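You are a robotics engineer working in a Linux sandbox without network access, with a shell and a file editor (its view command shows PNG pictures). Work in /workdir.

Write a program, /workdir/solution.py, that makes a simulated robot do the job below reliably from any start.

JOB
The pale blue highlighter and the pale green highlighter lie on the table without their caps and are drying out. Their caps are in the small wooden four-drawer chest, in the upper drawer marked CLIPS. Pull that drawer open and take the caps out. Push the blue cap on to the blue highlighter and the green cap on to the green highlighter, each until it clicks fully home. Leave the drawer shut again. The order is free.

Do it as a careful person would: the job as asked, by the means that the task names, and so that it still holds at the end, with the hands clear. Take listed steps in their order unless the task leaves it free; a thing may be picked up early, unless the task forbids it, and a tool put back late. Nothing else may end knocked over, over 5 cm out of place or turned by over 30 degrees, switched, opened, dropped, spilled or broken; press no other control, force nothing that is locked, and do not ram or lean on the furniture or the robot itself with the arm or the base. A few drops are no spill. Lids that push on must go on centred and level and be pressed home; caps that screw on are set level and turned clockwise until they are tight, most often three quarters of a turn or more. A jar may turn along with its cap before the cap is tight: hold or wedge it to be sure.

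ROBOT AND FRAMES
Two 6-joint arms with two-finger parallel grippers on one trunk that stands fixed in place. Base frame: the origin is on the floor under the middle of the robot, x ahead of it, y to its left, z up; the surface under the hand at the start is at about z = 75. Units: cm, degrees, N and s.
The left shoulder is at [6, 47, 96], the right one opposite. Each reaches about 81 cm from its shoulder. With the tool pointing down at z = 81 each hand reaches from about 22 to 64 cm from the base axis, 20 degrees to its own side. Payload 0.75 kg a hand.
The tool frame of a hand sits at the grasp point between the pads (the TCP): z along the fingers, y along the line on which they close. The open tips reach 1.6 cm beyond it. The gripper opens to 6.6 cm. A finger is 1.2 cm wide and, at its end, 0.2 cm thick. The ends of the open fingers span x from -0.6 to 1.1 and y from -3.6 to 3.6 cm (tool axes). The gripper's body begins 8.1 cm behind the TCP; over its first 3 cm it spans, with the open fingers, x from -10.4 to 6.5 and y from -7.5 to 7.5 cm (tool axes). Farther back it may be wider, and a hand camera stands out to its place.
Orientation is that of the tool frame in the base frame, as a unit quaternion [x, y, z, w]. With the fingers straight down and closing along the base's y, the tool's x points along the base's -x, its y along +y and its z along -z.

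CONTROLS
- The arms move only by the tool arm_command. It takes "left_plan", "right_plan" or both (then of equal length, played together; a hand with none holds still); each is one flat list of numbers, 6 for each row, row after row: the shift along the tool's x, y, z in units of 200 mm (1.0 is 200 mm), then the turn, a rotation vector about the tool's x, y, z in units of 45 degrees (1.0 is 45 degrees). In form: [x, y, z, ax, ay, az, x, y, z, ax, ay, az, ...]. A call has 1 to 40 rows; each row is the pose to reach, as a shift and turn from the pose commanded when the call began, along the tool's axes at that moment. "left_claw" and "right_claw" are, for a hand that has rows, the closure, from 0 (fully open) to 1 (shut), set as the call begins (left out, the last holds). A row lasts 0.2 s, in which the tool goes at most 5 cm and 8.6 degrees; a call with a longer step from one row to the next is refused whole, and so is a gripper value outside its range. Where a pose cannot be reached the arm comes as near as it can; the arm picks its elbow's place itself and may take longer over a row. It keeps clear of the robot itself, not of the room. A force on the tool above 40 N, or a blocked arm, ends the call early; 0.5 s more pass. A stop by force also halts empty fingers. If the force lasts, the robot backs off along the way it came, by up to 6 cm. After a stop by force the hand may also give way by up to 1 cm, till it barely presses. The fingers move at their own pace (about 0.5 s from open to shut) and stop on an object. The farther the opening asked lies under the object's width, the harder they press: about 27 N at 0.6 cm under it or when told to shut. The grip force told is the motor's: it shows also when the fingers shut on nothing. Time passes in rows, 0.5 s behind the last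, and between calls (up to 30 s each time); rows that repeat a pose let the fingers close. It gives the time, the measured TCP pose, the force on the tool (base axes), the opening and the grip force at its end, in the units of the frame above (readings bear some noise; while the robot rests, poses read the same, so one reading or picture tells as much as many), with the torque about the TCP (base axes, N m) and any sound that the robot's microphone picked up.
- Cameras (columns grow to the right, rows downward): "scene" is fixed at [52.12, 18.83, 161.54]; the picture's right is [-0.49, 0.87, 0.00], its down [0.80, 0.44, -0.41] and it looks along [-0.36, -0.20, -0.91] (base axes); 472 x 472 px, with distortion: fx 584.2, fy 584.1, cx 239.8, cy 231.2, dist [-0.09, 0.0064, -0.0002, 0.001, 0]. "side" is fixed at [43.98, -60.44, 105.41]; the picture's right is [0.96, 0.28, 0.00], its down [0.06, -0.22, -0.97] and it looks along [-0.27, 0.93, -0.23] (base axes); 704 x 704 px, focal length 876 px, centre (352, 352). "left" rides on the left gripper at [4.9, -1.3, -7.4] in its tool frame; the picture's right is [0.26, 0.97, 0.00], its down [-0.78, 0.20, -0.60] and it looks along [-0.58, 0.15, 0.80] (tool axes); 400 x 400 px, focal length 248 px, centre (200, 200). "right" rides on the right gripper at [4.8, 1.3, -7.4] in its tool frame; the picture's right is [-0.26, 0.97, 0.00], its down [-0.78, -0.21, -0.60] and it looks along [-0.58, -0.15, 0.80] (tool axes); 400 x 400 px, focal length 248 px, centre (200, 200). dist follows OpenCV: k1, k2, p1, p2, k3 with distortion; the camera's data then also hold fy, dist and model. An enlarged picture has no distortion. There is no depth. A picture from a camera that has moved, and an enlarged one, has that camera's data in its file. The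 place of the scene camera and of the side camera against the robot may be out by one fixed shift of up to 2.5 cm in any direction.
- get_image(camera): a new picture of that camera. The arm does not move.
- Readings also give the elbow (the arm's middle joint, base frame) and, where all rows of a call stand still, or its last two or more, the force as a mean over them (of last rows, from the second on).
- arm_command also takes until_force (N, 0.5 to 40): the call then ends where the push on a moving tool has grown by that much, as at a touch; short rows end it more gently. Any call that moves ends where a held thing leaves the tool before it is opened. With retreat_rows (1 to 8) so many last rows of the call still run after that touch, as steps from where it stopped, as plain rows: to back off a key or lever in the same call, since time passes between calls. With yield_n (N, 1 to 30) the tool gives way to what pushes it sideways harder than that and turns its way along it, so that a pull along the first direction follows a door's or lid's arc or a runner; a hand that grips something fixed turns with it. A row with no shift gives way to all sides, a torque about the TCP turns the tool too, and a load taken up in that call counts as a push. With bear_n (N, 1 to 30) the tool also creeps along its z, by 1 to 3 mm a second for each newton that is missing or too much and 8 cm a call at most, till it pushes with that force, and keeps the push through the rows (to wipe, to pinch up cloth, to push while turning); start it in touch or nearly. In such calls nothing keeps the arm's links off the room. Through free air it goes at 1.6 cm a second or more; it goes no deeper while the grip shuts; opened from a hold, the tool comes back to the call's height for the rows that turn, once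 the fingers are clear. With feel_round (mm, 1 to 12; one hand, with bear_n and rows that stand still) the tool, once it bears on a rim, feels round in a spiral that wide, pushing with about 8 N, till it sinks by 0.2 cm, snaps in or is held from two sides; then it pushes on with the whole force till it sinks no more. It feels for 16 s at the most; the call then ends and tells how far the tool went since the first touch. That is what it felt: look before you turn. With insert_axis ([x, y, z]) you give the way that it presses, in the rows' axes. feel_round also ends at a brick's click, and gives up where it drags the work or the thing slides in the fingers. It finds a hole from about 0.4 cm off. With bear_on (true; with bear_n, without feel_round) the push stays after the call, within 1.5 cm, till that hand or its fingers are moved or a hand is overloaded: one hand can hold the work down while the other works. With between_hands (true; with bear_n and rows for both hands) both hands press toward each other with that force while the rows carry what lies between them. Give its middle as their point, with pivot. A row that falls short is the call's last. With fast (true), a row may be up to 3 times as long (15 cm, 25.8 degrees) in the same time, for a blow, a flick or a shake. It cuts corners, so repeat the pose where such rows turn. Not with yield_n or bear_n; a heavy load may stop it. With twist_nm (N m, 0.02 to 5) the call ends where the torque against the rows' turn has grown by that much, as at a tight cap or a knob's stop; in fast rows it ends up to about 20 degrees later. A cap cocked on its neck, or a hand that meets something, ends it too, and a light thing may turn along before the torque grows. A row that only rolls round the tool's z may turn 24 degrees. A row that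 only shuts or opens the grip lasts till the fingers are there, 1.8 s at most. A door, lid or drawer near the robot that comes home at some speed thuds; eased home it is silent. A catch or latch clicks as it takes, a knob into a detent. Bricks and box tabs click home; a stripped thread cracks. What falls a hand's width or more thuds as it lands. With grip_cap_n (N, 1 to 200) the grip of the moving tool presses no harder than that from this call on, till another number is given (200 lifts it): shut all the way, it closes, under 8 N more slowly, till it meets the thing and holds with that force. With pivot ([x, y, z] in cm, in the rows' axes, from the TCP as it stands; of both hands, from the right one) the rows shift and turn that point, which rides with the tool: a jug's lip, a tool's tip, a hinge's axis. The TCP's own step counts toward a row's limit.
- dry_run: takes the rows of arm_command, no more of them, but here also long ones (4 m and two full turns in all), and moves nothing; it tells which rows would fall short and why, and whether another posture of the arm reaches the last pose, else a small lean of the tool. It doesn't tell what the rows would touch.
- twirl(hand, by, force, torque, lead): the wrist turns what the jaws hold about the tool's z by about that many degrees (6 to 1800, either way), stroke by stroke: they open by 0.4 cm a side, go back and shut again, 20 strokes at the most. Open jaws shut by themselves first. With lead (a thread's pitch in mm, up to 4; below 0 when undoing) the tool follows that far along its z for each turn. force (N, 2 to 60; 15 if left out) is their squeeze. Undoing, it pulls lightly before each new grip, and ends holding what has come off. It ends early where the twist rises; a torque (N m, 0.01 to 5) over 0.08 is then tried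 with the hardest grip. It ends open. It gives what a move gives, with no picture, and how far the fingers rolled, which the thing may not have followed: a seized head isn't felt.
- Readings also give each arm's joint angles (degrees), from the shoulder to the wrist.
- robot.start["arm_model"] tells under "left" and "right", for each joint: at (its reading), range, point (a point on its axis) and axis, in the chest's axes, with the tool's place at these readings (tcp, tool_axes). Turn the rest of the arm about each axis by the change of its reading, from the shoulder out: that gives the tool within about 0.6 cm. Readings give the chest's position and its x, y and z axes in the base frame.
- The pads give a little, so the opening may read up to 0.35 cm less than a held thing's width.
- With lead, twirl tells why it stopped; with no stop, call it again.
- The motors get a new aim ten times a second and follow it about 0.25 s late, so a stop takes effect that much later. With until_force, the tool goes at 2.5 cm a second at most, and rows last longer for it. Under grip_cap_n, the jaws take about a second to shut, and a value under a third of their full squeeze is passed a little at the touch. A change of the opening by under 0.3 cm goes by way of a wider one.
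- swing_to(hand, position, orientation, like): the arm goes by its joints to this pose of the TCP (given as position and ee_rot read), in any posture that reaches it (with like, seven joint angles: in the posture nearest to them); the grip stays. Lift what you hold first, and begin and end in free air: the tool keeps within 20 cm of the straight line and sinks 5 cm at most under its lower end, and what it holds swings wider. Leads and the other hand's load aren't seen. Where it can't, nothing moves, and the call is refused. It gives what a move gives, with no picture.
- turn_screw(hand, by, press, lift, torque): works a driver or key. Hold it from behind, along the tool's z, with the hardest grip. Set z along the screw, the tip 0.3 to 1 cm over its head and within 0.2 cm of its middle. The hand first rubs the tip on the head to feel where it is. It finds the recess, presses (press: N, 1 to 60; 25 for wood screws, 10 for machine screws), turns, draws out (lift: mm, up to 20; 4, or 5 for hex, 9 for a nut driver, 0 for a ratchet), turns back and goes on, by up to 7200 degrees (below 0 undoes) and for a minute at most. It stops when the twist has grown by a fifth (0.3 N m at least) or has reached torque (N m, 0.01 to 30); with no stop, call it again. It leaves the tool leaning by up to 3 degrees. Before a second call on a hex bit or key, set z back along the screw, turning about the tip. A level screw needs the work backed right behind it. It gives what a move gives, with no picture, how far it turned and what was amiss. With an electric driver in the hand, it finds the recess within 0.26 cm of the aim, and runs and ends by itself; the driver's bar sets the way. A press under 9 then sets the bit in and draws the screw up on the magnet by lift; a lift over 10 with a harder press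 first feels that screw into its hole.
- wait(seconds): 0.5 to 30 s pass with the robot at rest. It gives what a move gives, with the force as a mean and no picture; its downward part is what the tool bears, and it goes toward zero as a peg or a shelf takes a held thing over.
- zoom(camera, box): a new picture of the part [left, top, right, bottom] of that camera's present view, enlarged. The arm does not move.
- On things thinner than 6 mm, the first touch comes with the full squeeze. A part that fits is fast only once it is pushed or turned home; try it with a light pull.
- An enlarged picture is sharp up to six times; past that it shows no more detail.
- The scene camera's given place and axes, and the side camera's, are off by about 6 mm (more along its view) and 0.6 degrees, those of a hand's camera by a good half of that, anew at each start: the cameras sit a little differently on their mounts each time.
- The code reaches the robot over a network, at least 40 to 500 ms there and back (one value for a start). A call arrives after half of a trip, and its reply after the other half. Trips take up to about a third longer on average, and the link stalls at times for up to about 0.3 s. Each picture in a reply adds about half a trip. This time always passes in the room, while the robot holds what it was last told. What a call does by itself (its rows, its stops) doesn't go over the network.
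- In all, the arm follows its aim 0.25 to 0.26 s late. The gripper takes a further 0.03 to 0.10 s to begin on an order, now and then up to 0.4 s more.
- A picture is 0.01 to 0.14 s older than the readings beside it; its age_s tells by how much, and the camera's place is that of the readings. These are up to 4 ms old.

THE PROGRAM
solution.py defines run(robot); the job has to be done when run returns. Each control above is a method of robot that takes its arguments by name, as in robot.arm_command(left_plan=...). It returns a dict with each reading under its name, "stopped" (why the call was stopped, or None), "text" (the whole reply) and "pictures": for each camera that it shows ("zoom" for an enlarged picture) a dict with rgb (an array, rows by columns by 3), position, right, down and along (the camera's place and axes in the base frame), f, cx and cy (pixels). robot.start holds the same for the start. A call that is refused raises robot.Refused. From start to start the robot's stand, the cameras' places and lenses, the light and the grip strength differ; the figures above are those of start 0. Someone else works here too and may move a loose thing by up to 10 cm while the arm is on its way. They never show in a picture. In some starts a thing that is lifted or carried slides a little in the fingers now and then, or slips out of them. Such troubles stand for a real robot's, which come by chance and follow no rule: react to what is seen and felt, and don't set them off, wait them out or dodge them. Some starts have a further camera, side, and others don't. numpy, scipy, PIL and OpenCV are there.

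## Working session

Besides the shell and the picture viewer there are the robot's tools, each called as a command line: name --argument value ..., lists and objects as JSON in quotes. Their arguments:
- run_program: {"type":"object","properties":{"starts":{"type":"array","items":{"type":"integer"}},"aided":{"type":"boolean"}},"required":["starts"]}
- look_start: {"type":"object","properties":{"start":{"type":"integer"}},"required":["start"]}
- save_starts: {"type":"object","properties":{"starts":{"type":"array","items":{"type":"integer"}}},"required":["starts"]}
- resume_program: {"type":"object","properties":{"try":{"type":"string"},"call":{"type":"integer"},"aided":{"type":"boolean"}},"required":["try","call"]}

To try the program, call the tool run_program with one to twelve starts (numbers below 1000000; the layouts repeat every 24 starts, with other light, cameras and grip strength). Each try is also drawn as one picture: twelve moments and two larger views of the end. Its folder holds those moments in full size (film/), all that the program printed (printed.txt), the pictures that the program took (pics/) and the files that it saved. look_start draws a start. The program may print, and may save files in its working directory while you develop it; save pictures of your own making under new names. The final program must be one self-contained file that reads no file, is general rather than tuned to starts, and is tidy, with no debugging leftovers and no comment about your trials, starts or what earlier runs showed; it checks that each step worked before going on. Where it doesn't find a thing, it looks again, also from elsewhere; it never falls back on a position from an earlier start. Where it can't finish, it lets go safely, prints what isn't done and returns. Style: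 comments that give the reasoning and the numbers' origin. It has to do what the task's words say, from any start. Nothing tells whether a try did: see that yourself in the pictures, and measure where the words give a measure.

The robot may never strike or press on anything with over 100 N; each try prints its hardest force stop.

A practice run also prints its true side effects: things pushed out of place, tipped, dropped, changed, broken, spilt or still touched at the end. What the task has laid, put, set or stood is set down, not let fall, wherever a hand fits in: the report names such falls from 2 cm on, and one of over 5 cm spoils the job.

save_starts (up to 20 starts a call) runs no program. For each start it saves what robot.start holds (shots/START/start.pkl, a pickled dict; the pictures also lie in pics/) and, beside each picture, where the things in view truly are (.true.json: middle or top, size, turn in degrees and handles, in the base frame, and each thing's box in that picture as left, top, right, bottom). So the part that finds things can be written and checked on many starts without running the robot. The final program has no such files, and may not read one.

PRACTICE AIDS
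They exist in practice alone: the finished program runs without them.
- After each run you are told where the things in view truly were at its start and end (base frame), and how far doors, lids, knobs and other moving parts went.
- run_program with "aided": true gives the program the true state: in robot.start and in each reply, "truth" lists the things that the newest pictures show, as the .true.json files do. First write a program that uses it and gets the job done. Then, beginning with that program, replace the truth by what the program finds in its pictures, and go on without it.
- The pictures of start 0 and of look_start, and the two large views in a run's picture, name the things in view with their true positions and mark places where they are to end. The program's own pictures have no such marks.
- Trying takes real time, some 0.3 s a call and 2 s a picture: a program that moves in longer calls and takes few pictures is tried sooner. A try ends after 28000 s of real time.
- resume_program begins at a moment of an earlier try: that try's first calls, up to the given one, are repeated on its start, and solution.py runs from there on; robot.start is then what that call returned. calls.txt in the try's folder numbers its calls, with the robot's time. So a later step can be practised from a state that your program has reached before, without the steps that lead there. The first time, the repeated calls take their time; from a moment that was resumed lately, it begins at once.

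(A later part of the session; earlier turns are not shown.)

```bash
cd /workdir; cat dev/p2_shapes.py dev/p3_arm.py
```

```text
# ---------------------------------------------------------------- shapes (measured in enlarged pictures)

TABLE = 75.0


def box(xs, ys, zs):
    return np.array([(x, y, z) for x in xs for y in ys for z in zs], float)


def stacked(*sections):
    """A convex solid through cross-sections, each given as (z, corners in x and y)."""
    return np.array([(x, y, z) for z, corners in sections for x, y in corners])


def circle(diameter):
    around = np.radians(np.arange(0, 360, 15))
    return diameter / 2 * np.c_[np.cos(around), np.sin(around)]


def octagon(*corners):
    return [(i * x, j * y) for x, y in corners for i in (-1, 1) for j in (-1, 1)]


# Pen and cap share one frame once the cap is home: its origin is at the pen's shoulder and the cap's mouth, z runs
# from the pen's tail to the cap's closed end, x across the thin way and y across the wide way.
THIN, WIDE, BARREL, NOSE, CAP_LENGTH = 1.2, 1.5, 9.05, 2.13, 3.6
OCTAGON, CAP_END = octagon((THIN / 2, 0.34), (0.26, WIDE / 2)), octagon((0.42, 0.55), (0.18, WIDE / 2))
FACETS = (0, 40, 90, -40)  # the ways in which the octagon's pairs of flats face
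PEN = [stacked((-BARREL, OCTAGON), (-0.04, OCTAGON)),
       box((-THIN / 2, THIN / 2), (-WIDE / 2, WIDE / 2), (-0.04, 0)),
       stacked((0, circle(0.84)), (1.15, circle(0.84)), (1.58, circle(0.52))),
       box((-0.12, 0.12), (-0.2, 0.2), (1.58, NOSE))]
CAP = [stacked((0, OCTAGON), (2.75, OCTAGON), (CAP_LENGTH, CAP_END))]
CAPPED = [stacked((-BARREL, OCTAGON), (2.75, OCTAGON), (CAP_LENGTH, CAP_END))]

# The chest's frame has its origin at the foot of the front's middle, x into the chest, y to the left and z up.
CHEST = box((0, 15), (-12.5, 12.5), (0, 15))
COLUMN, ROW = 6.1, 7.2  # the drawers lie this far to either side of the middle, and this far above each other
LABEL_Z, KNOB_Z = 12.88, 10.5  # of the upper drawers: the label's middle and that of the knob's head
LABEL = box((-0.08,), (-2.5, 2.5), (-0.75, 0.75))
LABELS = [LABEL + (0, y, z) for y in (-COLUMN, COLUMN) for z in (LABEL_Z, LABEL_Z - ROW)]
TRAVEL, DRAWER_FLOOR = 11.0, 8.2
FRONT, TRAY = box((0, 0.65), (-5.7, 5.7), (7.85, 14.3)), box((0.65, 12), (-5.5, 5.5), (7.85, 13.5))

TIP = np.array([0.42, 0.0, 1.61])  # the middle of the fingers' ends in the tool frame


def fingers(opening):
    """In the tool frame: the fingers' ends, which have straight edges, and hulls round their roots."""
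    def solid(side, *levels):  # each level: the way back from the tip, the way back that sets its width, thickness
        return np.array([(x, side * (opening / 2 + y), TIP[2] - back) for back, spread, thick in levels
                         for x in (-0.07 - 0.35 * spread, 0.91 + 0.2 * spread) for y in (0.1 * back, thick)])
    return ([solid(side, (0, 0, 0.15), (4, 4, 1.98)) for side in (-1, 1)],
            [solid(side, (3.7, 3.7, 1.85), (5, 5.5, 2.4), (6.2, 6.6, 2.6), (9, 6, 2.7)) for side in (-1, 1)])


# ---------------------------------------------------------------- the arms

class Trouble(Exception):
    """A step did not work out."""


class Arm:
    """One arm with its hand and camera. Its poses are as its own motors read them, which is up to 2 cm and 6 degrees
    from the truth; so whatever it must meet exactly is found with its own camera from close by."""

    JOINTS = [0, 1, 3, 4, 5, 6]  # the readings' third entry is no joint
    # Degrees by which each joint's aim must lead before it turns down or up. Friction and weight set them, so they
    # change with the posture and are learnt anew from every move; these are their means over the table.
    LEADS = np.array([[-0.17, -1.5, -0.35, -0.1, -0.45, -0.25], [0.13, 0.6, 0.48, 0.3, -0.1, 0.1]])
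    STIFFNESS = np.array([3.0, 3.7, 6.0, 1.0, 2.1, 1.0])  # N m for each degree that it leads by more
    SPARE = np.array([15, 15, 33, 15, 15, 22])  # degrees that each joint may need for a correction of 5 cm and 10 degrees
    FULL = 6.6  # the widest opening

    def __init__(self, robot, side, team):
        self.robot, self.side, self.team = robot, side, team
        self.model = {key: np.array(value) for key, value in robot.start["arm_model"][side].items()}
        self.trunk = np.array(robot.start["chest position"], float)
        # The robot stops 5 degrees short of a joint's end and keeps the elbow bent by 15; the aim leads by 2 more.
        self.limits = self.model["range"][self.JOINTS].T + np.array([[7, 7, 19, 7, 7, 7], [-7] * 6])
        self.note(robot.start)
        self.aim, self.leads = self.tool, self.LEADS.copy()
        self.lens = Picture(robot.start["pictures"][side])
        self.mount = inverse(self.tool) @ self.lens.frame  # the camera's frame in the tool's
        self.still, self.heard = True, ""

    def call(self, control, **arguments):
        """Calls a control of the robot, and lets both arms take note of the reply."""
        try:
            reply = getattr(self.robot, control)(**arguments)
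        except self.robot.Refused as refusal:
            raise Trouble(f"the robot refused a call ({refusal})") from refusal
        for arm in self.team:
            arm.heard += str(reply.get("heard", ""))
            if "left_position" in reply:
                arm.note(reply)
                arm.still = control == "wait"
        return reply

    def note(self, reply):
        self.tool = pose(reply[self.side + "_position"], Rotation.from_quat(reply[self.side + "_ee_rot"]).as_matrix())
        self.joints = np.array(reply[self.side + "_joint angles"], float)[self.JOINTS]
        self.opening = reply[self.side + "_opening"]

    def kinematics(self, joints):
        """The tool's pose at these joint angles, and how it shifts and turns with each."""
        frame, lines = pose(self.trunk), []
        for value, k in zip(joints, self.JOINTS):
            axis, point = unit(self.model["axis"][k]), self.model["point"][k]
            lines.append((frame[:3, :3] @ axis, carry(frame, point)))
            rotation = turn(axis * (value - self.model["at"][k]))
            frame = frame @ pose(point - rotation @ point, rotation)
        tool = frame @ pose(self.model["tcp"], self.model["tool_axes"].T)
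        axes, points = np.array(lines).transpose(1, 0, 2)
        return tool, np.vstack([np.radians(np.cross(axes, tool[:3, 3] - points)).T, axes.T])

    def follow(self, path):
        """The joint angles, and their effects on the tool, along a path of poses."""
        joints, states = self.joints, []
        for goal in path:
            for _ in range(3):
                tool, effect = self.kinematics(joints)
                joints = joints + np.clip(joint_turns(effect, difference(goal, tool)), -10, 10)
            states.append((joints, effect))
        return states

    def spare(self, joints):
        """How far the joints are from their limits, as a share of what a large correction may need."""
        return np.min(np.array([joints - self.limits[0], self.limits[1] - joints]) / self.SPARE)

    def route(self, goal, pace):
        """Poses on the straight way to the goal, turning the long way round where the wrist's stop bars the short,
        and the joints' states there; or None."""
        shift, short = np.split(difference(goal, self.tool), 2)
        size = np.linalg.norm(short)
        for rotation in [short] + ([short * (1 - 360 / size)] if size > 45 else []):
            count = int(np.ceil(max(np.linalg.norm(shift) / pace, np.linalg.norm(rotation) / 6, 1)))
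            path = [moved(self.tool, shift * share, rotation * share) for share in np.linspace(0, 1, count + 1)]
            states = self.follow(path)
            spares = np.array([self.spare(joints) for joints, _ in states])
            if (spares > min(spares[0] - 0.02, 0)).all() and np.abs(difference(goal, self.kinematics(states[-1][0])[0])).max() < 0.5:
                return path, states
        return None

    def reaches(self, goal, spare=0.0):
        """Whether the arm gets there with that much to spare; and with the wrist bent, or it would move coarsely."""
        route = self.route(goal, 5.0)
        return route is not None and min(self.spare(route[1][-1][0]), abs(route[1][-1][0][4]) / 30) > spare

    def rows(self, aims):
        steps = [inverse(self.aim) @ aim for aim in aims]
        return [float(value) for step in steps for value in np.r_[step[:3, 3] / 20, turn_vector(step[:3, :3]) / 45]]

    def play(self, aims, opening=None, partner_aims=None):
        """Sends poses as rows; and as many for the other arm, if they are given."""
        plans = [(self, aims)] + [(arm, partner_aims) for arm in self.team if partner_aims and arm is not self]
        for first in range(0, len(aims), 40):
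            order = {arm.side + "_plan": arm.rows(plan[first:first + 40]) for arm, plan in plans}
            if opening is not None:
                order[self.side + "_claw"] = float(np.clip(1 - opening / self.FULL, 0, 1))
            reply = self.call("arm_command", **order)
            for arm, plan in plans:
                arm.aim = plan[:first + 40][-1]
                if reply["stopped"] or np.linalg.norm(arm.aim[:3, 3] - arm.tool[:3, 3]) > 7:
                    arm.aim = arm.tool  # after a stop, or out of reach, the robot aims where the arm has got to
            if self.aim is self.tool:
                break
        return reply

    def rest(self):
        """Lets the arms come to a stand and reads them again: they creep by a millimetre after a move."""
        if not self.still:
            self.call("wait", seconds=0.5)

    def strain(self, force, point):
        """The shift and turn of the aim at which the resting arm would bear on the point with that force."""
        effect = self.follow([self.tool])[0][1]
        load = np.r_[np.degrees(force), np.cross(point - self.tool[:3, 3], force)] / 100
        return effect @ (effect.T @ load / self.STIFFNESS)

    def move(self, goal, pace=2.0, opening=None):
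        """Goes straight to the goal at so many cm a row. Each joint's aim leads by what the joint needs to move."""
        route = self.route(goal, pace)
        if route is None:  # the robot would silently aim at the nearest pose instead, and all later rows would be off
            raise Trouble(f"a pose is out of the {self.side} arm's reach")
        path, states = route
        first, effect = states[0]
        lead, anchor, way, aims = np.clip(self.lag(effect), *self.leads), first, np.zeros(6), []
        for place, (joints, effect) in zip(path[1:], states[1:]):
            going = np.abs(joints - anchor) > 0.04
            way, anchor = np.where(going, np.sign(joints - anchor), way), np.where(going, joints, anchor)
            lead = np.select([way < 0, way > 0], self.leads, lead)
            aims.append(moved(place, *np.split(effect @ lead, 2)))
        reply = self.play(spread_out(self.aim, aims + aims[-1:]), opening)
        if not reply["stopped"]:
            joints, effect = self.follow([self.tool])[0]
            lag = self.lag(effect)
            # A joint that went shows its lead; one that stayed shows only that its lead is greater.
            shown = (np.abs(joints - first) > 0.1) & going | (way * (lag - lead) > 0)
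            self.leads += 0.7 * (lag - self.leads) * (shown & np.array([way < 0, way > 0]))
            self.leads = np.sort(np.clip(self.leads, self.LEADS - 1.5, self.LEADS + 1.5), axis=0)
        return reply

    def lag(self, effect):
        return joint_turns(effect, difference(self.aim, self.tool))

    def push(self, shift, pace=0.5):
        """Shifts the aim itself, so that a force that the hand already exerts is kept."""
        count = int(np.ceil(max(np.linalg.norm(shift) / pace, 1)))
        return self.play([moved(self.aim, np.multiply(shift, k / count)) for k in range(1, count + 1)])

    def grip(self, opening):
        """Sets the fingers and waits for them: they need up to 0.5 s to begin and 0.5 s to go."""
        if self.play([self.aim] * 5, opening)["stopped"]:  # a stop halts them, and friction alone can set one off
            self.play([self.aim] * 5, opening)

    def relax(self):
        """Makes the robot aim where the hand is. Rows count from the aim, so this clears any error in our record of it."""
        here, self.leads = self.tool, self.LEADS.copy()
        self.call("swing_to", hand=self.side, position=here[:3, 3].tolist(), like=np.insert(self.joints, 2, 0).tolist(),
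                  orientation=Rotation.from_matrix(here[:3, :3]).as_quat().tolist())
        self.aim = here

    def look(self, at=None):
        """A picture from the hand, enlarged round the given points if there are any."""
        self.rest()
        if at is None:
            data = self.call("get_image", camera=self.side)["pictures"][self.side]
        else:
            self.lens.frame = self.tool @ self.mount
            data = self.call("zoom", camera=self.side, box=window(self.lens, at))["pictures"]["zoom"]
        picture = Picture(data)
        picture.frame = self.tool @ self.mount
        picture.hidden = [carry(self.tool, solid) for part in fingers(self.opening) for solid in part]
        return picture

    def learn_mount(self, views):
        """Finds where the camera really sits from where the fingers show in views, given as (picture, opening)."""
        camera = self.mount[:3, 3]

        def fingers_frame(x):
            return pose(camera + x[:3], turn(x[3:])) @ pose(-camera)

        def sights(x, margin):
            result = []
            for picture, opening in views:
                ends, roots = fingers(opening)
                own = copy.copy(picture)
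                own.frame, own.hidden = self.mount, [carry(fingers_frame(x), root) for root in roots]
                result.append(Sight(own, ends, darkness, 0.08, margin))
            return result

        fit, x = None, np.zeros(6)
        for margin, reaches in ((14, (28, 20, 14, 10)), (6, (10, 6, 4, 3))):
            fit = Fit(sights(x, margin), lambda v: [fingers_frame(v)] * len(views), [0.35] * 6, reaches, x)
            x = fit.x
        if fit.share.mean() < 0.4:
            return False
        self.mount = inverse(fit.frames[0]) @ self.mount
        return True


def joint_turns(effect, motion):
    return np.linalg.solve(effect.T @ effect + 1e-4 * np.eye(6), effect.T @ motion)


def spread_out(start, aims):
    """The poses, with more put between those that lie too far apart for one row (5 cm, 8.6 degrees)."""
    result = []
    for aim in aims:
        shift, rotation = np.split(difference(aim, start), 2)
        count = int(np.ceil(max(np.linalg.norm(shift) / 4.5, np.linalg.norm(rotation) / 8, 1)))
        result += [moved(start, shift * k / count, rotation * k / count) for k in range(1, count + 1)]
        start = aim
    return result


def window(picture, points):
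    """The square part of a picture that holds the points, enlarging six times at most."""
    pixels = np.clip(picture.project(np.reshape(points, (-1, 3))), 0, picture.size)
    low, high = pixels.min(0), pixels.max(0)
    size = int(np.clip((high - low).max(), picture.size / 6 + 1, picture.size - 1))
    left, top = np.clip((low + high - size) / 2, 0, picture.size - size).astype(int).tolist()
    return [left, top, left + size, top + size]
```

```bash
cd /workdir; cat dev/p4_find.py dev/p5_plan.py
```

```text
# ---------------------------------------------------------------- finding the chest

def spot_chest(picture):
    """The chest's frame, roughly, where the picture best matches a wooden front with four paper labels; or None."""
    wood = [(0, y, z) for y in (-11.5, -10, -2, 0, 2, 10, 11.5) for z in np.arange(1, 14.1, 1.45)]
    wood += [(0, side * COLUMN + y, LABEL_Z - row + z) for side in (-1, 1) for row in (0, ROW)
             for y in (-2, 2) for z in (-4.5, -1.7, 1.5)]
    paper = [label.mean(0) + (0, y, 0) for label in LABELS for y in np.linspace(-2, 2, 7)]
    beside = [(0, y, z) for y in (-13.7, 13.7) for z in range(0, 13, 2)] + [(-1, y, -0.7) for y in range(-12, 13, 2)]
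    points = np.vstack([wood, paper, beside])
    pattern = np.repeat([1.0, 0.3, 0.0], [len(wood), len(paper), len(beside)])
    image = woodness(cv2.GaussianBlur(picture.rgb, (0, 0), 2.5))
    hidden = picture.mask(picture.hidden, 4)
    places = picture.frame[:3, 3] * (1, 1, 0) + box(np.arange(6, 40, 1.0), np.arange(-22, 22, 0.8), TABLE + np.arange(-4, 4.1))
    best, found = 0.62, None
    for yaw in (-20, -10, 0, 10, 20):
        pixels = picture.project(places[:, None] + points @ turn(Z * yaw).T)
        column, row = np.clip(pixels, 0, picture.size - 1).astype(int).transpose(2, 0, 1)
        score = correlation(image[row, column], pattern, picture.inside(pixels) & ~hidden[row, column])
        if score.max() > best:
            best, found = score.max(), pose(places[score.argmax()], turn(Z * yaw))
    return found


def correlation(values, pattern, seen):
    """Of each row of values with the pattern, over the part seen, and marked down where that part is small."""
    count = seen.sum(-1, keepdims=True) + 1e-6
    a, b = ((v - (v * seen).sum(-1, keepdims=True) / count) * seen for v in (values, pattern))
    return (a * b).sum(-1) / np.sqrt((a * a).sum(-1) * (b * b).sum(-1) + 1e-6) * seen.mean(-1) ** 0.4


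def paper(rgb):
    """Paper against wood, with the lettering (strokes of under 9 px) filled in."""
    return cv2.morphologyEx(blueness(rgb), cv2.MORPH_CLOSE, np.ones((9, 9), np.uint8))


def chest_sights(picture, chest, column, out):
    """Sights of the labels and outlines that move with the drawer, and of those that stay with the chest."""
    drawer = chest @ pose((-out, column, 0))
    hidden = [carry(chest, box((0, 17), (-14, 14), (15, 20)))]  # the top has no outline against the table
    moving = []
    if carry(inverse(drawer), picture.frame[:3, 3])[0] < -4:  # seen edgewise, a label tells nothing
        moving.append(Sight(picture, [LABEL + Z * LABEL_Z], paper, 0.03))
    if out > 1:
        hidden.append(carry(drawer, box((0, out), (-6.3, 6.3), (7.2, 15))))
        moving.append(Sight(picture.without([carry(chest, CHEST)]), [FRONT, TRAY], woodness, 0.015))
    rest = picture.without(hidden)
    labels = [label for label in LABELS if not np.allclose(label.mean(0)[1:], (column, LABEL_Z))]
    return moving, [Sight(rest, [label], paper, 0.03) for label in labels] + [Sight(rest, [CHEST], woodness, 0.012)]


def fit_chest(picture, chest, column, out, play, slack):
    """The chest's frame, how far its upper drawer in that column stands out, and which share of their edges shows.

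    The drawer is believed to be out by so much, give or take play; the chest to be there, give or take slack.
    """
    knob = pose((0, 0, KNOB_Z))
    for reach in (slack, 0.4):  # twice, since what hides what depends on the place
        moving, fixed = chest_sights(picture, chest, column, out)
        start, believed = chest @ pose((-out, column, KNOB_Z)), out

        def place(x):
            drawer = nudged(start, x) @ inverse(knob)
            return [drawer] * len(moving) + [drawer @ pose((believed + x[6], -column, 0))] * len(fixed)

        fit = Fit(moving + fixed, place, [2, 2, 2, 5, 5, 5, play], narrowing(picture, start[:3, 3], reach))
        chest, out = fit.frames[-1], out + fit.x[6]
    show(fit, "chest")
    return chest, out, min(fit.share[:count] @ fit.seen[:count] / max(fit.seen[:count].sum(), 1) for count in (len(moving), None))


def chest_guesses(picture, chest, column, out):
    """The believed frame, then those within 4 cm of it that suit the picture best: from another posture, the arm
    reads the chest's place up to that much differently."""
    yield chest
    moving, fixed = chest_sights(picture, chest, column, out)
    drawer = chest @ pose((-out, column, 0))
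    shifts = grid((4, 4, 3), (0.25, 0.25, 0.75)) @ toward(picture, carry(drawer, Z * KNOB_Z)).T
    scores = sum(weight * sight.scores(frame, shifts, 0.25) for sights, frame, weight in ((moving, drawer, 4), (fixed, chest, 1)) for sight in sights)
    for _ in range(5):
        best = shifts[scores.argmax()]
        yield moved(chest, best)
        scores[np.linalg.norm(shifts - best, axis=1) < 1.6] = -1


def refind_chest(picture, chest, column, out, play):
    """Like fit_chest, from the guess that leads to the best fit."""
    fits = []
    for guess in chest_guesses(picture, chest, column, out):
        fits.append(fit_chest(picture, guess, column, out, play, 0.9))
        if fits[-1][2] > 0.9:
            break
    return max(fits, key=lambda fit: fit[2])


def word_likeness(picture, label, word):
    """How well the ink on a label (given by the frame at its middle) correlates with the word in block letters."""
    ys, zs = np.meshgrid(np.linspace(2.2, -2.2, 132), np.linspace(0.56, -0.56, 34))
    sheet = picture.resample(brightness(picture.rgb), carry(label, np.stack([0 * ys, ys, zs], -1)))
    ink = cv2.morphologyEx(sheet, cv2.MORPH_BLACKHAT, np.ones((9, 9), np.uint8))
    letters = []
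    for letter in word:  # the labels are typewritten, so all letters take up the same room
        cell = np.zeros((60, 70), np.uint8)
        cv2.putText(cell, letter, (20, 45), cv2.FONT_HERSHEY_SIMPLEX, 1.4, 255, 3)
        left, top, width, height = cv2.boundingRect(cell)
        margin = max(4, 14 - width // 2)
        letters.append(cv2.resize(cell[top:top + height, left - margin:left + width + margin], (20, 30), interpolation=cv2.INTER_AREA))
    written = np.pad(np.hstack(letters), 4).astype(np.float32)
    return max(cv2.matchTemplate(cv2.GaussianBlur(ink, (0, 0), 1.5),
                                 cv2.GaussianBlur(cv2.resize(written, (width, height), interpolation=cv2.INTER_AREA), (0, 0), 1.5),
                                 cv2.TM_CCOEFF_NORMED).max() for width in range(70, 120, 2) for height in range(20, 34, 2))


# ---------------------------------------------------------------- finding pens and caps

class Thing:
    """A pen or a cap at some place."""

    def __init__(self, shape, frame):
        self.shape, self.frame = shape, frame
        self.middle, self.bounds = carry(frame, middle_of(shape)), (frame, np.vstack(shape))
        self.high = self.middle[2] > TABLE + DRAWER_FLOOR / 2  # in the drawer, not on the table


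class Seen(Thing):
    """A thing as one picture shows it."""

    def __init__(self, sight, guess, spread, slack):
        picture, shape = sight.picture, sight.solids
        middle = pose(middle_of(shape))
        self.fit = Fit([sight], lambda x: [nudged(guess @ middle, x) @ inverse(middle)], spread,
                       narrowing(picture, carry(guess, middle[:3, 3]), slack))
        super().__init__(shape, self.fit.frames[0])
        self.share, self.seen = self.fit.share[0], self.fit.seen[0]
        self.whole = self.seen > 0.8 * len(outline(picture, shape, self.frame)[0])
        body = picture.rgb[picture.mask([carry(self.frame, shape[0])], -1) & ~sight.blocked]
        body = body[body.max(-1) < 250]  # overexposed parts have lost their hue
        self.tint = np.log(body[:, 2].sum() / body[:, 1].sum()) if len(body) > 8 else np.nan  # blue over green


def middle_of(shape):
    return (np.vstack(shape).min(0) + np.vstack(shape).max(0)) / 2


LYING = [turn(Z * yaw) @ turn(Y * 90) for yaw in range(0, 360, 6)]
STANDING = [turn(Z * yaw) for yaw in range(0, 180, 30)]


def search(picture, mask, ground, kinds, measure):
    """The things that rest on the ground (a frame with z up) and fill the mask. Kinds are (shape, ways to rest)."""
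    hidden = picture.mask(picture.hidden, 3)
    mask, things = mask & ~hidden, []
    camera = carry(inverse(ground), picture.frame[:3, 3])
    for _ in range(8):
        pixels = np.argwhere(mask)[:, ::-1]
        pixels = pixels[::max(len(pixels) // 1200, 2)] + 0.5
        rays = np.c_[(pixels - picture.centre) / picture.f, np.ones(len(pixels))] @ (ground[:3, :3].T @ picture.frame[:3, :3]).T
        rays = rays[rays[:, 2] < -0.6 * np.linalg.norm(rays, axis=1)]  # a flatter view tells too little
        if len(rays) < 10:
            break
        filled = np.where(hidden, 0.5, cv2.GaussianBlur(mask.astype(np.float32), (0, 0), 1.0))
        tried = []
        for shape, ways in kinds:
            corners = shape[0][:8] * (0.8, 0.8, 0)
            low, high = np.vstack(shape)[:, 2].min(), shape[0][:, 2].max()
            inner = np.vstack([corners[k % 2::2] + Z * z for k, z in enumerate(np.linspace(low + 0.2, high - 0.2, 8))])
            inner = np.vstack([inner] + [solid.mean(0) for solid in shape[2:] for _ in range(3)]) - middle_of(shape)
            height = -(np.vstack(shape) - middle_of(shape)).dot(ways[0][2]).min()
            places = camera + rays * ((height - camera[2]) / rays[:, 2:])
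            scores = np.array([sample(filled, picture.project(carry(ground, places[:, None] + inner @ axes.T)), 0).mean(-1)
                               for axes in ways])
            # An upright cap fills its patch however it is turned, and a pen nearly so with its ends swapped.
            best = scores.max(1).argmax()
            for way in range(len(ways)) if ways is STANDING else (best, best - len(ways) // 2):
                if scores[way].max() > 0.7:
                    guess = ground @ pose(places[scores[way].argmax()], ways[way]) @ pose(-middle_of(shape))
                    spread = [0.7, 0.7, 0.7, 2, 2, 20] if ways is STANDING else [0.7, 1, 1, 10, 5, 3]
                    tried.append(Seen(Sight(picture, shape, measure, 0.02), guess, spread, 0.6))
        if not tried:
            break
        best = max(tried, key=lambda thing: thing.seen * (thing.share - 0.4))
        if best.share > 0.7 and best.whole:
            things.append(best)
        mask = mask & ~picture.mask([carry(best.frame, solid) for solid in best.shape], 4)
    return things


def on_table(picture):
    """Pens and caps on the table: pale things much brighter than the table on both sides of them."""
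    rgb = cv2.GaussianBlur(picture.rgb, (0, 0), 1.0)
    size = int(2.8 * picture.f / (picture.frame[2, 3] - TABLE)) | 1
    around = cv2.morphologyEx(brightness(rgb), cv2.MORPH_OPEN, cv2.getStructuringElement(cv2.MORPH_ELLIPSE, (size, size)))
    mask = (brightness(rgb) - around > 0.4) & (coolness(rgb) > -0.15)
    return search(picture, mask, pose(Z * TABLE), [(PEN, LYING), (CAPPED, LYING), (CAP, LYING), (CAP, STANDING)], brightness)


def in_drawer(picture, drawer):
    """Caps in the open drawer: what is not wood-coloured, seen through its open top."""
    image = coolness(cv2.GaussianBlur(picture.rgb, (0, 0), 1.2))
    inside = picture.mask([carry(drawer, box((0.7, TRAVEL), (-5.1, 5.1), (13.5,)))]) & ~picture.mask(picture.hidden, 3)
    if not inside.any():
        return []
    mask = inside & (image > np.median(image[inside]) + 0.17)
    return search(picture, mask, drawer @ pose(Z * DRAWER_FLOOR), [(CAP, STANDING), (CAP, LYING)], coolness)


# ---------------------------------------------------------------- room for the hands

BODY = box((-10.4, 6.5), (-7.5, 7.5), (-11.1, -8.1))  # the gripper's body, as the robot's data give it
CAMERA = box((3, 7), (-3, 3), (-9.4, -5.6))
WRIST = box((-4.5, 4.5), (-4.5, 4.5), (-26, -11))


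def hand_points(opening):
    """Points all over a hand, in the tool frame; close together on the fingers, which go into tight places."""
    points = [box(*np.linspace(part.min(0), part.max(0), count).T) for part, count in ((BODY, 6), (CAMERA, 3), (WRIST, 4))]
    for part in fingers(opening):
        for solid in part:
            levels = solid.reshape(-1, 4, 3)
            rings = np.concatenate([np.linspace(a, b, 8) for a, b in zip(levels, levels[1:])])
            points += [rings.reshape(-1, 3), (rings[:, 1] + rings[:, 3]) / 2]
    return np.vstack(points)


def room(tools, points, obstacles):
    """The least distance of points that ride with any of these poses from obstacles, given as (frame, box)."""
    points, least = np.vstack([carry(tool, points) for tool in tools]), np.inf
    for frame, solid in obstacles:
        local = carry(inverse(frame), points)
        beyond = np.maximum(solid.min(0) - local, local - solid.max(0))
        least = min(least, (np.linalg.norm(np.maximum(beyond, 0), axis=1) + np.minimum(beyond.max(1), 0)).min())
    return least


def hand_boxes(tool):
    return [(tool, part) for part in (BODY, CAMERA, WRIST, box((-2.2, 2.2), (-3.5, 3.5), (-8.1, -2.5)), box((-1, 1.5), (-2, 2), (-2.5, 1.6)))]


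def furniture(chest, column, out):
    """The chest with what stands on it, its drawer, and the robot's own stand."""
    drawer = chest @ pose((-out, column, 0))
    return ([(pose(), box((-50, 16.5), (-100, 100), (0, 87))), (chest, box((-2, 0), (-7, 7), (2.5, 4)))]
            + [(chest, part) for part in (CHEST, box((2, 15), (-12.5, 12.5), (0, 17.5)), box((4.3, 15), (-12.5, 12.5), (0, 21)))]
            + [(drawer, part) for part in (FRONT, box((-2, 0), (-0.75, 0.75), (9.7, 11.3)), box((0, 12), (-5.5, 5.5), (7.4, 7.6)),
                                           box((0, 12), (-5.5, -5.1), (7.8, 13.5)), box((0, 12), (5.1, 5.5), (7.8, 13.5)))])


def table(height):
    return pose(), box((-100, 200), (-200, 200), (0, height))


def tips_at(point, axes):
    return pose(point - axes @ TIP, axes)


def vantage(arm, target, distance, axes):
    """The pose from which the camera sees the target at that distance, just over the gap between the fingers."""
    camera = arm.mount[:3, 3]
    return pose(target - axes @ (camera + distance * unit(TIP + X - camera)), axes)


def upright(frame):
    return abs(frame[2, 2]) > 0.7


def spread_over(shape):
    return box(*np.linspace(np.vstack(shape).min(0), np.vstack(shape).max(0), 5).T)


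def grips(thing, for_joining):
    """Ways to take a thing, each as the hand's pose, the width between the pads, and how good it is in itself."""
    frame = thing.frame
    if upright(frame):
        for spin, lean, roll in box(range(0, 360, 90), (20, 15, 25), (0, -7, 7, -13, 13, -18, 18)):
            axes = frame[:3, :3] @ turn(X * 180 * (frame[2, 2] > 0)) @ turn(Z * spin)
            # Held a little off its middle, a cap close to a wall leaves the fingers more room.
            tool = tips_at(thing.middle + 0.15 * axes[:, 0], axes @ turn(X * roll) @ turn(-Y * lean))
            yield tool, THIN if spin % 180 else WIDE, 0.2 * tool[1, 0] - 0.2 * (spin % 180 > 0) - 0.006 * abs(roll) - 0.004 * abs(lean - 20), (spin, lean, roll)
        return
    # For the joining, the end that is to meet the other hand goes to the camera's side of the fingers, where it can
    # be seen, and the hand leans away from it, so that the two cameras stay apart.
    point = carry(frame, Z * (1.0 if thing.shape is CAP else -1.6)) if for_joining else thing.middle
    leans = (30, 20) if for_joining else (0, 15, -15, 30, -30)
    spins = (0,) if for_joining else (0, 180, 25, -25, 155, 205) + (90, 270) * (thing.shape is CAP)
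    for spin, lean, roll in box(spins, leans, (0, -10, 10, -20, 20)):
        axes = turn(Z * (heading(frame[:3, 2]) + spin)) @ turn(X * roll) @ turn(-Y * lean) @ np.diag([1.0, -1.0, -1.0])
        worth = -0.01 * abs(roll) - 0.004 * abs(lean - leans[0]) - 0.3 * abs(np.sin(np.radians(spin))) ** 0.5
        yield tips_at(point - Z * 0.3, axes), CAP_LENGTH if spin % 180 == 90 else WIDE, worth, (spin, lean, roll)


def squared(frame):
    """A thing's frame in the tool's, once the shut pads have centred it and turned its flats parallel to them."""
    normals = np.array([frame[:3, :3] @ turn(Z * facet)[:, 0] for facet in FACETS] + [frame[:3, 2]])
    across = normals[np.abs(normals[:, 1]).argmax()]
    across = across * np.sign(across[1])
    middle = carry(frame, Z * carry(inverse(frame), TIP)[2])
    return pose(middle * (1, 0, 1), turn(unit(np.cross(across, Y) + 1e-9) * angle(across, Y))) @ pose(-middle) @ frame
```

```bash
cd /workdir; sed -n 1,350p dev/p6_task.py
```

```text
# ---------------------------------------------------------------- the job

COLOURS = ("blue", "green")
END_GRIP = tips_at(Z * 2.15, turn(X * 180) @ turn(-Y * 20))  # on a cap, half a centimetre short of the other hand's fingers


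class Job:
    """The left hand works the drawer and holds the caps; the right hand holds the pens."""

    def __init__(self, robot):
        self.robot, self.team = robot, []
        self.team += [Arm(robot, side, self.team) for side in ("left", "right")]
        self.left, self.right = self.team
        self.chest, self.column, self.out = None, -COLUMN, 0.0
        self.views = []  # poses of the left hand, newest first, each with where the chest was read from there
        self.divide = {"left": -0.07, "right": -0.07}  # the tint between green and blue, for each hand's camera
        self.held = {}  # for each hand that holds something: its shape, and its frame in the tool frame
        self.origins = {}  # for each hand: how what it holds lay before
        self.bridge, self.twist = pose(), np.eye(3)
        self.colour = None  # the one being worked on
        self.homes = {}  # for each colour: where the pen lay when it was first taken up
        self.strays = {}  # for each colour whose cap has been disturbed: where on the table it was last, or None
        self.others = []  # what else was on the table at the last look
        self.capped = set()
        self.setbacks, self.chance = 0, np.random.default_rng(1)

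    # ------------------------------------------------------------ getting about

    def other(self, arm):
        return self.team[arm is self.left]

    def obstacles(self):
        return furniture(self.chest, self.column, self.out) if self.chest is not None else []

    @property
    def drawer(self):
        return self.chest @ pose((-self.out, self.column, 0))

    def on_table(self, x, y, height=0):
        return carry(self.chest, (x, y, 0)) * (1, 1, 0) + Z * (TABLE + height)

    def holding(self, arm):
        """The frame of what the hand holds, as that arm reads it."""
        return arm.tool @ self.held[arm][1]

    def whim(self):
        """A little chance for the choice among near equals, so that what has failed is not just done over again."""
        return min(self.setbacks, 3) * self.chance.random()

    def check_hands(self):
        lost = [arm for arm in self.held if arm.opening < 0.7]
        for arm in lost:
            if self.held.pop(arm)[0] is CAP:
                x, y, _ = carry(inverse(self.drawer), arm.tool[:3, 3])
                self.strays[self.colour] = None if x > -1 and abs(y) < 7 else arm.tool[:3, 3] * (1, 1, 0) + Z * TABLE
        if lost:
            raise Trouble(f"it slipped out of the {lost[0].side} hand")

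    def travel(self, arm, goal, opening=None):
        """Goes to the goal, over the top if the straight way passes anything more closely than its ends do."""
        points = hand_points(max(arm.opening, opening or 0))
        if arm in self.held:
            points = np.vstack([points, carry(self.held[arm][1], np.vstack(self.held[arm][0]))])
        obstacles = self.obstacles() + [table(TABLE)] + hand_boxes(self.other(arm).tool)
        needed = min(3.0, room([arm.tool, goal], points, obstacles) - 0.3)
        ways = []
        for height in min(arm.tool[2, 3], goal[2, 3]) + np.array([0, 4, 8, 12, 16, 20]):
            stops = [arm.tool] + [moved(end, Z * (height - end[2, 3])) if end[2, 3] < height else end for end in (arm.tool, goal)] + [goal]
            if all(arm.route(stop, 5.0) for stop in stops[1:]):
                path = [moved(a, *np.split(difference(b, a) * share, 2)) for a, b in zip(stops, stops[1:]) for share in np.linspace(0, 1, 9)]
                ways.append((room(path, points, obstacles), stops))
                if ways[-1][0] > needed:
                    break
        free, stops = max(ways, key=lambda way: way[0], default=(-np.inf, None))
        dbg("   travel", arm.side, round(needed, 1), [round(way[0], 1) for way in ways])
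        if free < min(needed, 0):
            raise Trouble(f"there is no free way for the {arm.side} arm")
        for stop in [stop for before, stop in zip(stops, stops[1:]) if stop is not before]:
            stopped = arm.move(stop, 2.5, opening)["stopped"]
            self.check_hands()
            if stopped:
                raise Trouble(f"the {arm.side} arm was stopped on its way")
            opening = None

    def park(self, arm):
        """Takes the arm off the part of the table where the pens lie, if it is there."""
        side = carry(inverse(self.chest), arm.tool[:3, 3])[1]
        if side < -8 if arm is self.left else side > -44:
            x, y, z = (-8, -3, 24) if arm is self.left else (-4, -50, 18)
            self.travel(arm, pose(self.on_table(x, y, z), hand_axes(-90, 0)))

    def calibrate(self, arm, places):
        """Learns the camera's place on the hand. The dark fingers need something lighter behind them for that."""
        views = []
        for place in places:
            self.travel(arm, place, 3.0)
            arm.grip(3.0)
            views.append((arm.look(), arm.opening))
            arm.grip(arm.FULL)
            views.append((arm.look(), arm.opening))
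            if arm.learn_mount(views):
                return
        raise Trouble(f"the {arm.side} camera does not show its fingers clearly")

    # ------------------------------------------------------------ the drawer

    def see_chest(self, play=0.02):
        """Updates the chest's place from a new picture, and tells whether it was near where it was expected."""
        picture, tool = self.left.look(), self.left.tool
        _, chest = min(self.views, key=lambda view: np.linalg.norm(difference(view[0], tool) / (1, 1, 1, 5, 5, 5)) // 3, default=(None, self.chest))
        chest, out, share = refind_chest(picture, chest, self.column, self.out, play)
        dbg("chest", difference(chest, pose()), round(out, 2), round(share, 2))
        if share > 0.7:
            self.chest, self.out = chest, out
            self.views.insert(0, (tool, chest))
        return share > 0.7

    def lose_chest(self):
        self.left.move(self.left.tool @ pose(-Z * 4))
        self.views = []
        raise Trouble("the chest is not where it was")

    def spot(self, place):
        """Looks for the chest from that place, and tells whether it shows."""
        self.travel(self.left, place, self.left.FULL)
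        chest = spot_chest(self.left.look())
        if chest is not None:
            self.chest, self.views = chest, []
        return chest is not None

    def find_chest(self):
        for x, y, yaw in ((24, 16, 0), (24, 2, -10), (24, 32, 15), (34, 16, 0), (28, -4, -25)):
            if (self.spot(pose((x, y, 105), hand_axes(yaw, 28)))
                    and self.spot(pose(self.on_table(-12.6, -1, 27), hand_axes(heading(self.chest[:3, 0]), 32))) and self.see_chest()):
                if self.out > 1:  # its label was read before it was opened
                    return
                labels = [self.chest @ pose((0, column, LABEL_Z)) for column in (-COLUMN, COLUMN)]
                likeness = [word_likeness(self.left.look(carry(label, LABEL * 1.4)), label, "CLIPS") for label in labels]
                dbg("CLIPS", np.array(likeness))
                if max(likeness) > max(min(likeness) + 0.1, 0.55):
                    self.column = (-COLUMN, COLUMN)[np.argmax(likeness)]
                    return
            self.views = []
        raise Trouble("no chest with an upper drawer marked CLIPS was found")

    def slide_drawer(self, goal):
        """Takes the knob, slides the drawer till it is out by so much, and lets go."""
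        left = self.left

        def at_knob(back):  # leaning, so that the fingers, which widen toward the hand, stay off the drawer's front
            return self.drawer @ tips_at((-1.25, 0, KNOB_Z - 0.6), hand_axes(0, 30)) @ pose(-Z * back)

        self.put_back(left)
        if not self.views:
            self.find_chest()
        if self.right.tool[1, 3] > self.on_table(0, -20)[1]:
            self.park(self.right)
        self.travel(left, at_knob(9), 4.5)
        for back, play in ((5, 0.5), (2, 0.1), (0, 0.02)):
            if not self.see_chest(play):
                self.lose_chest()
            left.move(at_knob(back), 1.0)
        if self.see_chest() and np.linalg.norm((at_knob(0) - left.tool)[:3, 3]) > 0.2:
            left.move(at_knob(0))
        left.grip(0)
        if not 0.8 < left.opening < 1.8:  # the knob's head is 1.5 across, and the pads give
            left.grip(4.5)
            left.move(at_knob(9))
            raise Trouble("the fingers missed the knob")
        way, begin = -unit(self.chest[:3, 0] * (1, 1, 0)), left.tool
        near, beyond = (goal, goal) if goal else (1.0, -0.4)  # it is eased home; the soft arm gives way by 0.4 cm
        if goal or self.out > near:
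            left.move(moved(begin, way * (near - self.out)), 0.6)  # 3 cm a second leaves the caps standing
        left.push(way * (beyond - self.out - (left.tool - begin)[:3, 3] @ way), 0.2)
        self.out = float(np.clip(self.out + (left.tool - begin)[:3, 3] @ way, 0, TRAVEL))
        dbg("slid", difference(left.tool, begin), left.opening)
        left.grip(4.5)
        left.move(left.tool @ pose(-Z * 7))
        if not self.see_chest(play=1.0) or abs(self.out - goal) > (1.0 if goal else 0.3):
            raise Trouble("the drawer has not gone all the way")

    def open_drawer(self):
        if not self.views:
            self.find_chest()
        if self.out < TRAVEL - 1:
            self.slide_drawer(TRAVEL)

    # ------------------------------------------------------------ finding pens and caps

    def sort(self, arm, things):
        """Names things of one kind by their colours. Two side by side set the divide, whatever the camera's cast."""
        things = sorted((thing for thing in things if np.isfinite(thing.tint)), key=lambda thing: -thing.seen * thing.share ** 4)[:2]
        if len(things) == 2 and abs(things[0].tint - things[1].tint) > 0.08:
            self.divide[arm.side] = (things[0].tint + things[1].tint) / 2
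        return {COLOURS[int(thing.tint < self.divide[arm.side])]: thing for thing in reversed(things)}

    def look_in_drawer(self):
        left = self.left
        self.open_drawer()
        axes = turn(Z * heading(self.chest[:3, 0])) @ turn(-Y * 10) @ hand_axes(-90, 0)
        self.travel(left, vantage(left, carry(self.drawer, (6, 0, 11)), 22, axes), left.FULL)
        if not self.see_chest(play=0.6):
            self.lose_chest()
        caps = in_drawer(left.look(carry(self.drawer, TRAY)), self.drawer)
        for cap in caps: show(cap.fit, "cap"); dbg("cap", carry(inverse(self.drawer), cap.middle), cap.frame[:3, 2], round(cap.share, 2), round(cap.tint, 2))
        return left, caps

    def look_at_table(self, place):
        arm = self.left if carry(inverse(self.chest), place)[1] > -14 else self.right
        goal = vantage(arm, place, 30, hand_axes(-90, -25 if arm is self.right else 5))
        if not arm.reaches(goal):
            return arm, []
        self.put_back(arm)
        if arm is self.left and self.out > 1:
            self.slide_drawer(0)  # it hides that part of the table
        self.park(self.other(arm))
        self.travel(arm, goal, arm.FULL)
        things = on_table(arm.look())
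        for pen in things: show(pen.fit, "pen"); dbg("table", arm.side, len(pen.shape), pen.shape is CAP, pen.middle, pen.frame[:3, 2], round(pen.share, 2), pen.seen, round(pen.tint, 2))
        return arm, things

    def examine(self, arm, cap):
        """A cap as an enlarged picture shows it, or None. Only its facets tell how it is turned and which end is which."""
        sight = CloseSight(arm.look(cap.middle + box(*[(-2.3, 2.3)] * 3)), CAP)
        ways, yaws = (box((0,), (0,), (0,)), range(0, 180, 6)) if upright(cap.frame) else (box((0, 180), FACETS, (0,)), range(-40, 41, 5))
        tried = []
        for flip, facet, _ in ways:
            axes = cap.frame[:3, :3] @ turn(X * flip) @ turn(Z * facet)
            guesses = [pose(cap.middle, turn(Z * yaw) @ axes) @ pose(-middle_of(CAP)) for yaw in yaws]
            guess = sight.sweep(guesses, toward(sight.picture, cap.middle), (0.35, 0.35, 1.5), (0.07, 0.07, 0.75))
            tried.append(Seen(sight, guess, [1, 1, 1, 2, 2, 5], 0.15))
        best = max(tried, key=lambda thing: thing.share)
        show(best.fit, "examine"); dbg("examine", best.middle, best.frame[:3, 2], round(heading((inverse(self.chest) @ best.frame)[:3, 0])), np.array([thing.share for thing in tried]))
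        return best if best.share > 0.6 else None

    def find(self, shape):
        """The thing of that shape in the present colour, and what else lies near it."""
        places = [self.on_table(x, y) for x, y in ((-0.5, -26), (-8, -26), (6, -26), (-3, -40), (-6, -16), (-3, -54), (-8, -6), (-8, 6))]
        if shape is CAP:  # None stands for the drawer
            stray = self.strays.get(self.colour)
            places = [None] + places if stray is None else [stray] + places[:4] + [None] + places[4:]
        for place in places:
            arm, things = self.look_in_drawer() if place is None else self.look_at_table(place)
            found = self.sort(arm, [thing for thing in things if thing.shape is shape and thing.share > 0.8]).get(self.colour)
            others = [thing for thing in things if thing is not found]
            if place is not None:
                self.others = others
            if found and shape is CAP:
                if place is not None:
                    self.strays[self.colour] = found.middle
                found = self.examine(arm, found)
            if found:
                return found, others
        raise Trouble(f"the {self.colour} {'cap' if shape is CAP else 'highlighter'} was not found")

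    # ------------------------------------------------------------ taking up and setting down

    def choose_grip(self, arm, thing, others, for_joining):
        """The hand's pose in the thing's frame, and the opening, that leave the most room on the way down; or None."""
        obstacles = self.obstacles() + [other.bounds for other in others]
        obstacles.append(table(carry(thing.frame, np.vstack(thing.shape))[:, 2].min() - 0.65))  # the soft arm may brush it
        options = []
        for tool, width, worth, what in grips(thing, for_joining):
            for opening in width + np.array([1.9, 1.3, 0.8]):
                free = room([moved(tool, Z * up) for up in (0, 1.5, 3, 6)], hand_points(opening), obstacles)
                if free > 0.05:
                    options.append((worth + min(free, 0.6) + 0.12 * (opening - width) + 0.05 * self.whim(), tool, width, opening, (what, round(free, 2))))
                if free > 0.6:
                    break
        for _, tool, width, opening, what in sorted(options, key=lambda option: -option[0])[:40]:
            closing = np.vstack([hand_points(gap) for gap in np.arange(width, opening, 0.4)])  # no wall may be caught
            if room([tool], closing, obstacles) > 0 and arm.reaches(tool, 0.2) and arm.reaches(moved(tool, Z * 9)):
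                dbg("grip", arm.side, what, opening)
                return inverse(thing.frame) @ tool, opening
        return None

    def fetch(self, shape):
        """Takes up a pen with the right hand or a cap with the left, in the grip that the joining needs."""
        for _ in range(3):
            thing, others = self.find(shape)
            taker = self.left if upright(thing.frame) else self.right
            grip = self.choose_grip(taker, thing, others, True)
            if not grip:
                self.rearrange(taker, thing, others)
                continue
            self.pick(taker, thing, others, *grip)
            if shape is CAP and taker is self.right:
                self.hand_over()
            return
        raise Trouble("it cannot be taken in the right grip")

    def free_places(self, arm, thing, grip):
        """Free places on the table to which the arm can bring the thing, turning it about the vertical only."""
        homes = [Thing(CAPPED, home) for colour, home in self.homes.items() if colour != self.colour or thing.shape is CAP]
        obstacles = self.obstacles() + [other.bounds for other in homes + self.others]
        spots = box((-10, -7, -4, -1, 2, 5, 8), range(-42, -12, 3), range(0, 360, 30))
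        turned = [0 if upright(thing.frame) else angle(turn(Z * yaw) @ thing.frame[:3, 2], Y) for yaw in spots[:, 2]]
        for x, y, yaw in spots[np.argsort(np.hypot(spots[:, 0], spots[:, 1] + 24) + 0.05 * np.array(turned))]:
            height = thing.middle[2] - carry(thing.frame, np.vstack(thing.shape))[:, 2].min()
            place = pose(self.on_table(x, y, height), turn(Z * yaw)) @ pose(-thing.middle) @ thing.frame
            if (room([place], spread_over(thing.shape), obstacles) > 2.5 and room([place @ grip], hand_points(4), obstacles) > 1
                    and arm.reaches(place @ grip, 0.2)):
                yield Thing(thing.shape, place)

    def rearrange(self, taker, thing, others):
        """Moves a thing that has come to lie awkwardly to where the taker can get it, with whichever hand can do so."""
        for helper in (self.right, self.left) if not thing.high else (self.left, self.right):
            grip = self.choose_grip(helper, thing, others, False)
            for place in self.free_places(helper, thing, grip[0]) if grip else ():
                if self.choose_grip(taker, place, self.others, True):
                    dbg("station", carry(inverse(self.chest), place.middle), place.frame[:3, 2])
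                    self.pick(helper, thing, others, *grip)
                    self.origins[helper] = place.frame @ inverse(thing.frame) @ self.origins[helper]
                    return self.put_down(helper, place.frame @ grip[0] @ self.held[helper][1])
        if self.out < 1 or thing.high:
            raise Trouble("there is no room for the fingers")
        self.slide_drawer(0)

    def track(self, arm, thing, slack, hidden):
        """The thing found anew within slack of where it was; or None."""
        picture = arm.look(carry(thing.frame, np.vstack(thing.shape))[:, None] + box(*[(-slack - 0.5, slack + 0.5)] * 3)).without(hidden)
        sight = CloseSight(picture, CAP) if thing.shape is CAP else Sight(picture, thing.shape, brightness, 0.02)
        guesses = [pose(thing.middle, turn(Z * yaw)) @ pose(-thing.middle) @ thing.frame for yaw in (-4, 0, 4)]
        step = max(0.08, slack / 25)
        guess = sight.sweep(guesses, toward(picture, thing.middle), (slack, slack, min(slack, 2)), (step, step, max(0.3, slack / 6)))
        thing = Seen(sight, guess, [1, 1, 1, 2, 2, 4] if thing.shape is CAP else [1, 1, 1, 3, 3, 0.1], 0.3)
        show(thing.fit, "track"); dbg("track", thing.middle, round(thing.share, 2), thing.seen, round(thing.tint, 2))
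        return thing if thing.share > (0.55 if thing.shape is CAP else 0.8) else None

    def close_on(self, arm, thing, hidden, grip, opening, way, slack):
        """Comes at the thing from that way, looking again at every stage, and grips it. Only the hand's place follows
        what is seen: turned, it would lose the room that was planned for it, and the pads square the thing anyway."""
        first = thing
        try:
            for distance, slack in ((5, slack), (2.5, 1.2), (0, 0.6), (0, 0.6), (0, 0.4), (None, 0.4)):
                thing = self.track(arm, thing, slack, [solid + thing.middle - first.middle for solid in hidden])
                if thing is None:
                    raise Trouble("it is no longer where it was seen")
                point = carry(inverse(first.frame), carry(first.frame @ grip, TIP))
                goal = moved(first.frame @ grip, carry(thing.frame, point) - carry(first.frame, point))
                dbg("   miss", difference(thing.frame @ grip, arm.tool))
                if distance is None or np.linalg.norm(carry(goal, TIP) - carry(arm.tool, TIP)) < 0.22:
                    break
                stopped = arm.move(moved(goal, way * distance), 1.0, opening)["stopped"]
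                self.check_hands()
                if stopped or (arm.tool - goal)[:3, 3] @ way > distance + 0.8:
                    raise Trouble("something is in the fingers' way")
            arm.grip(0)
```

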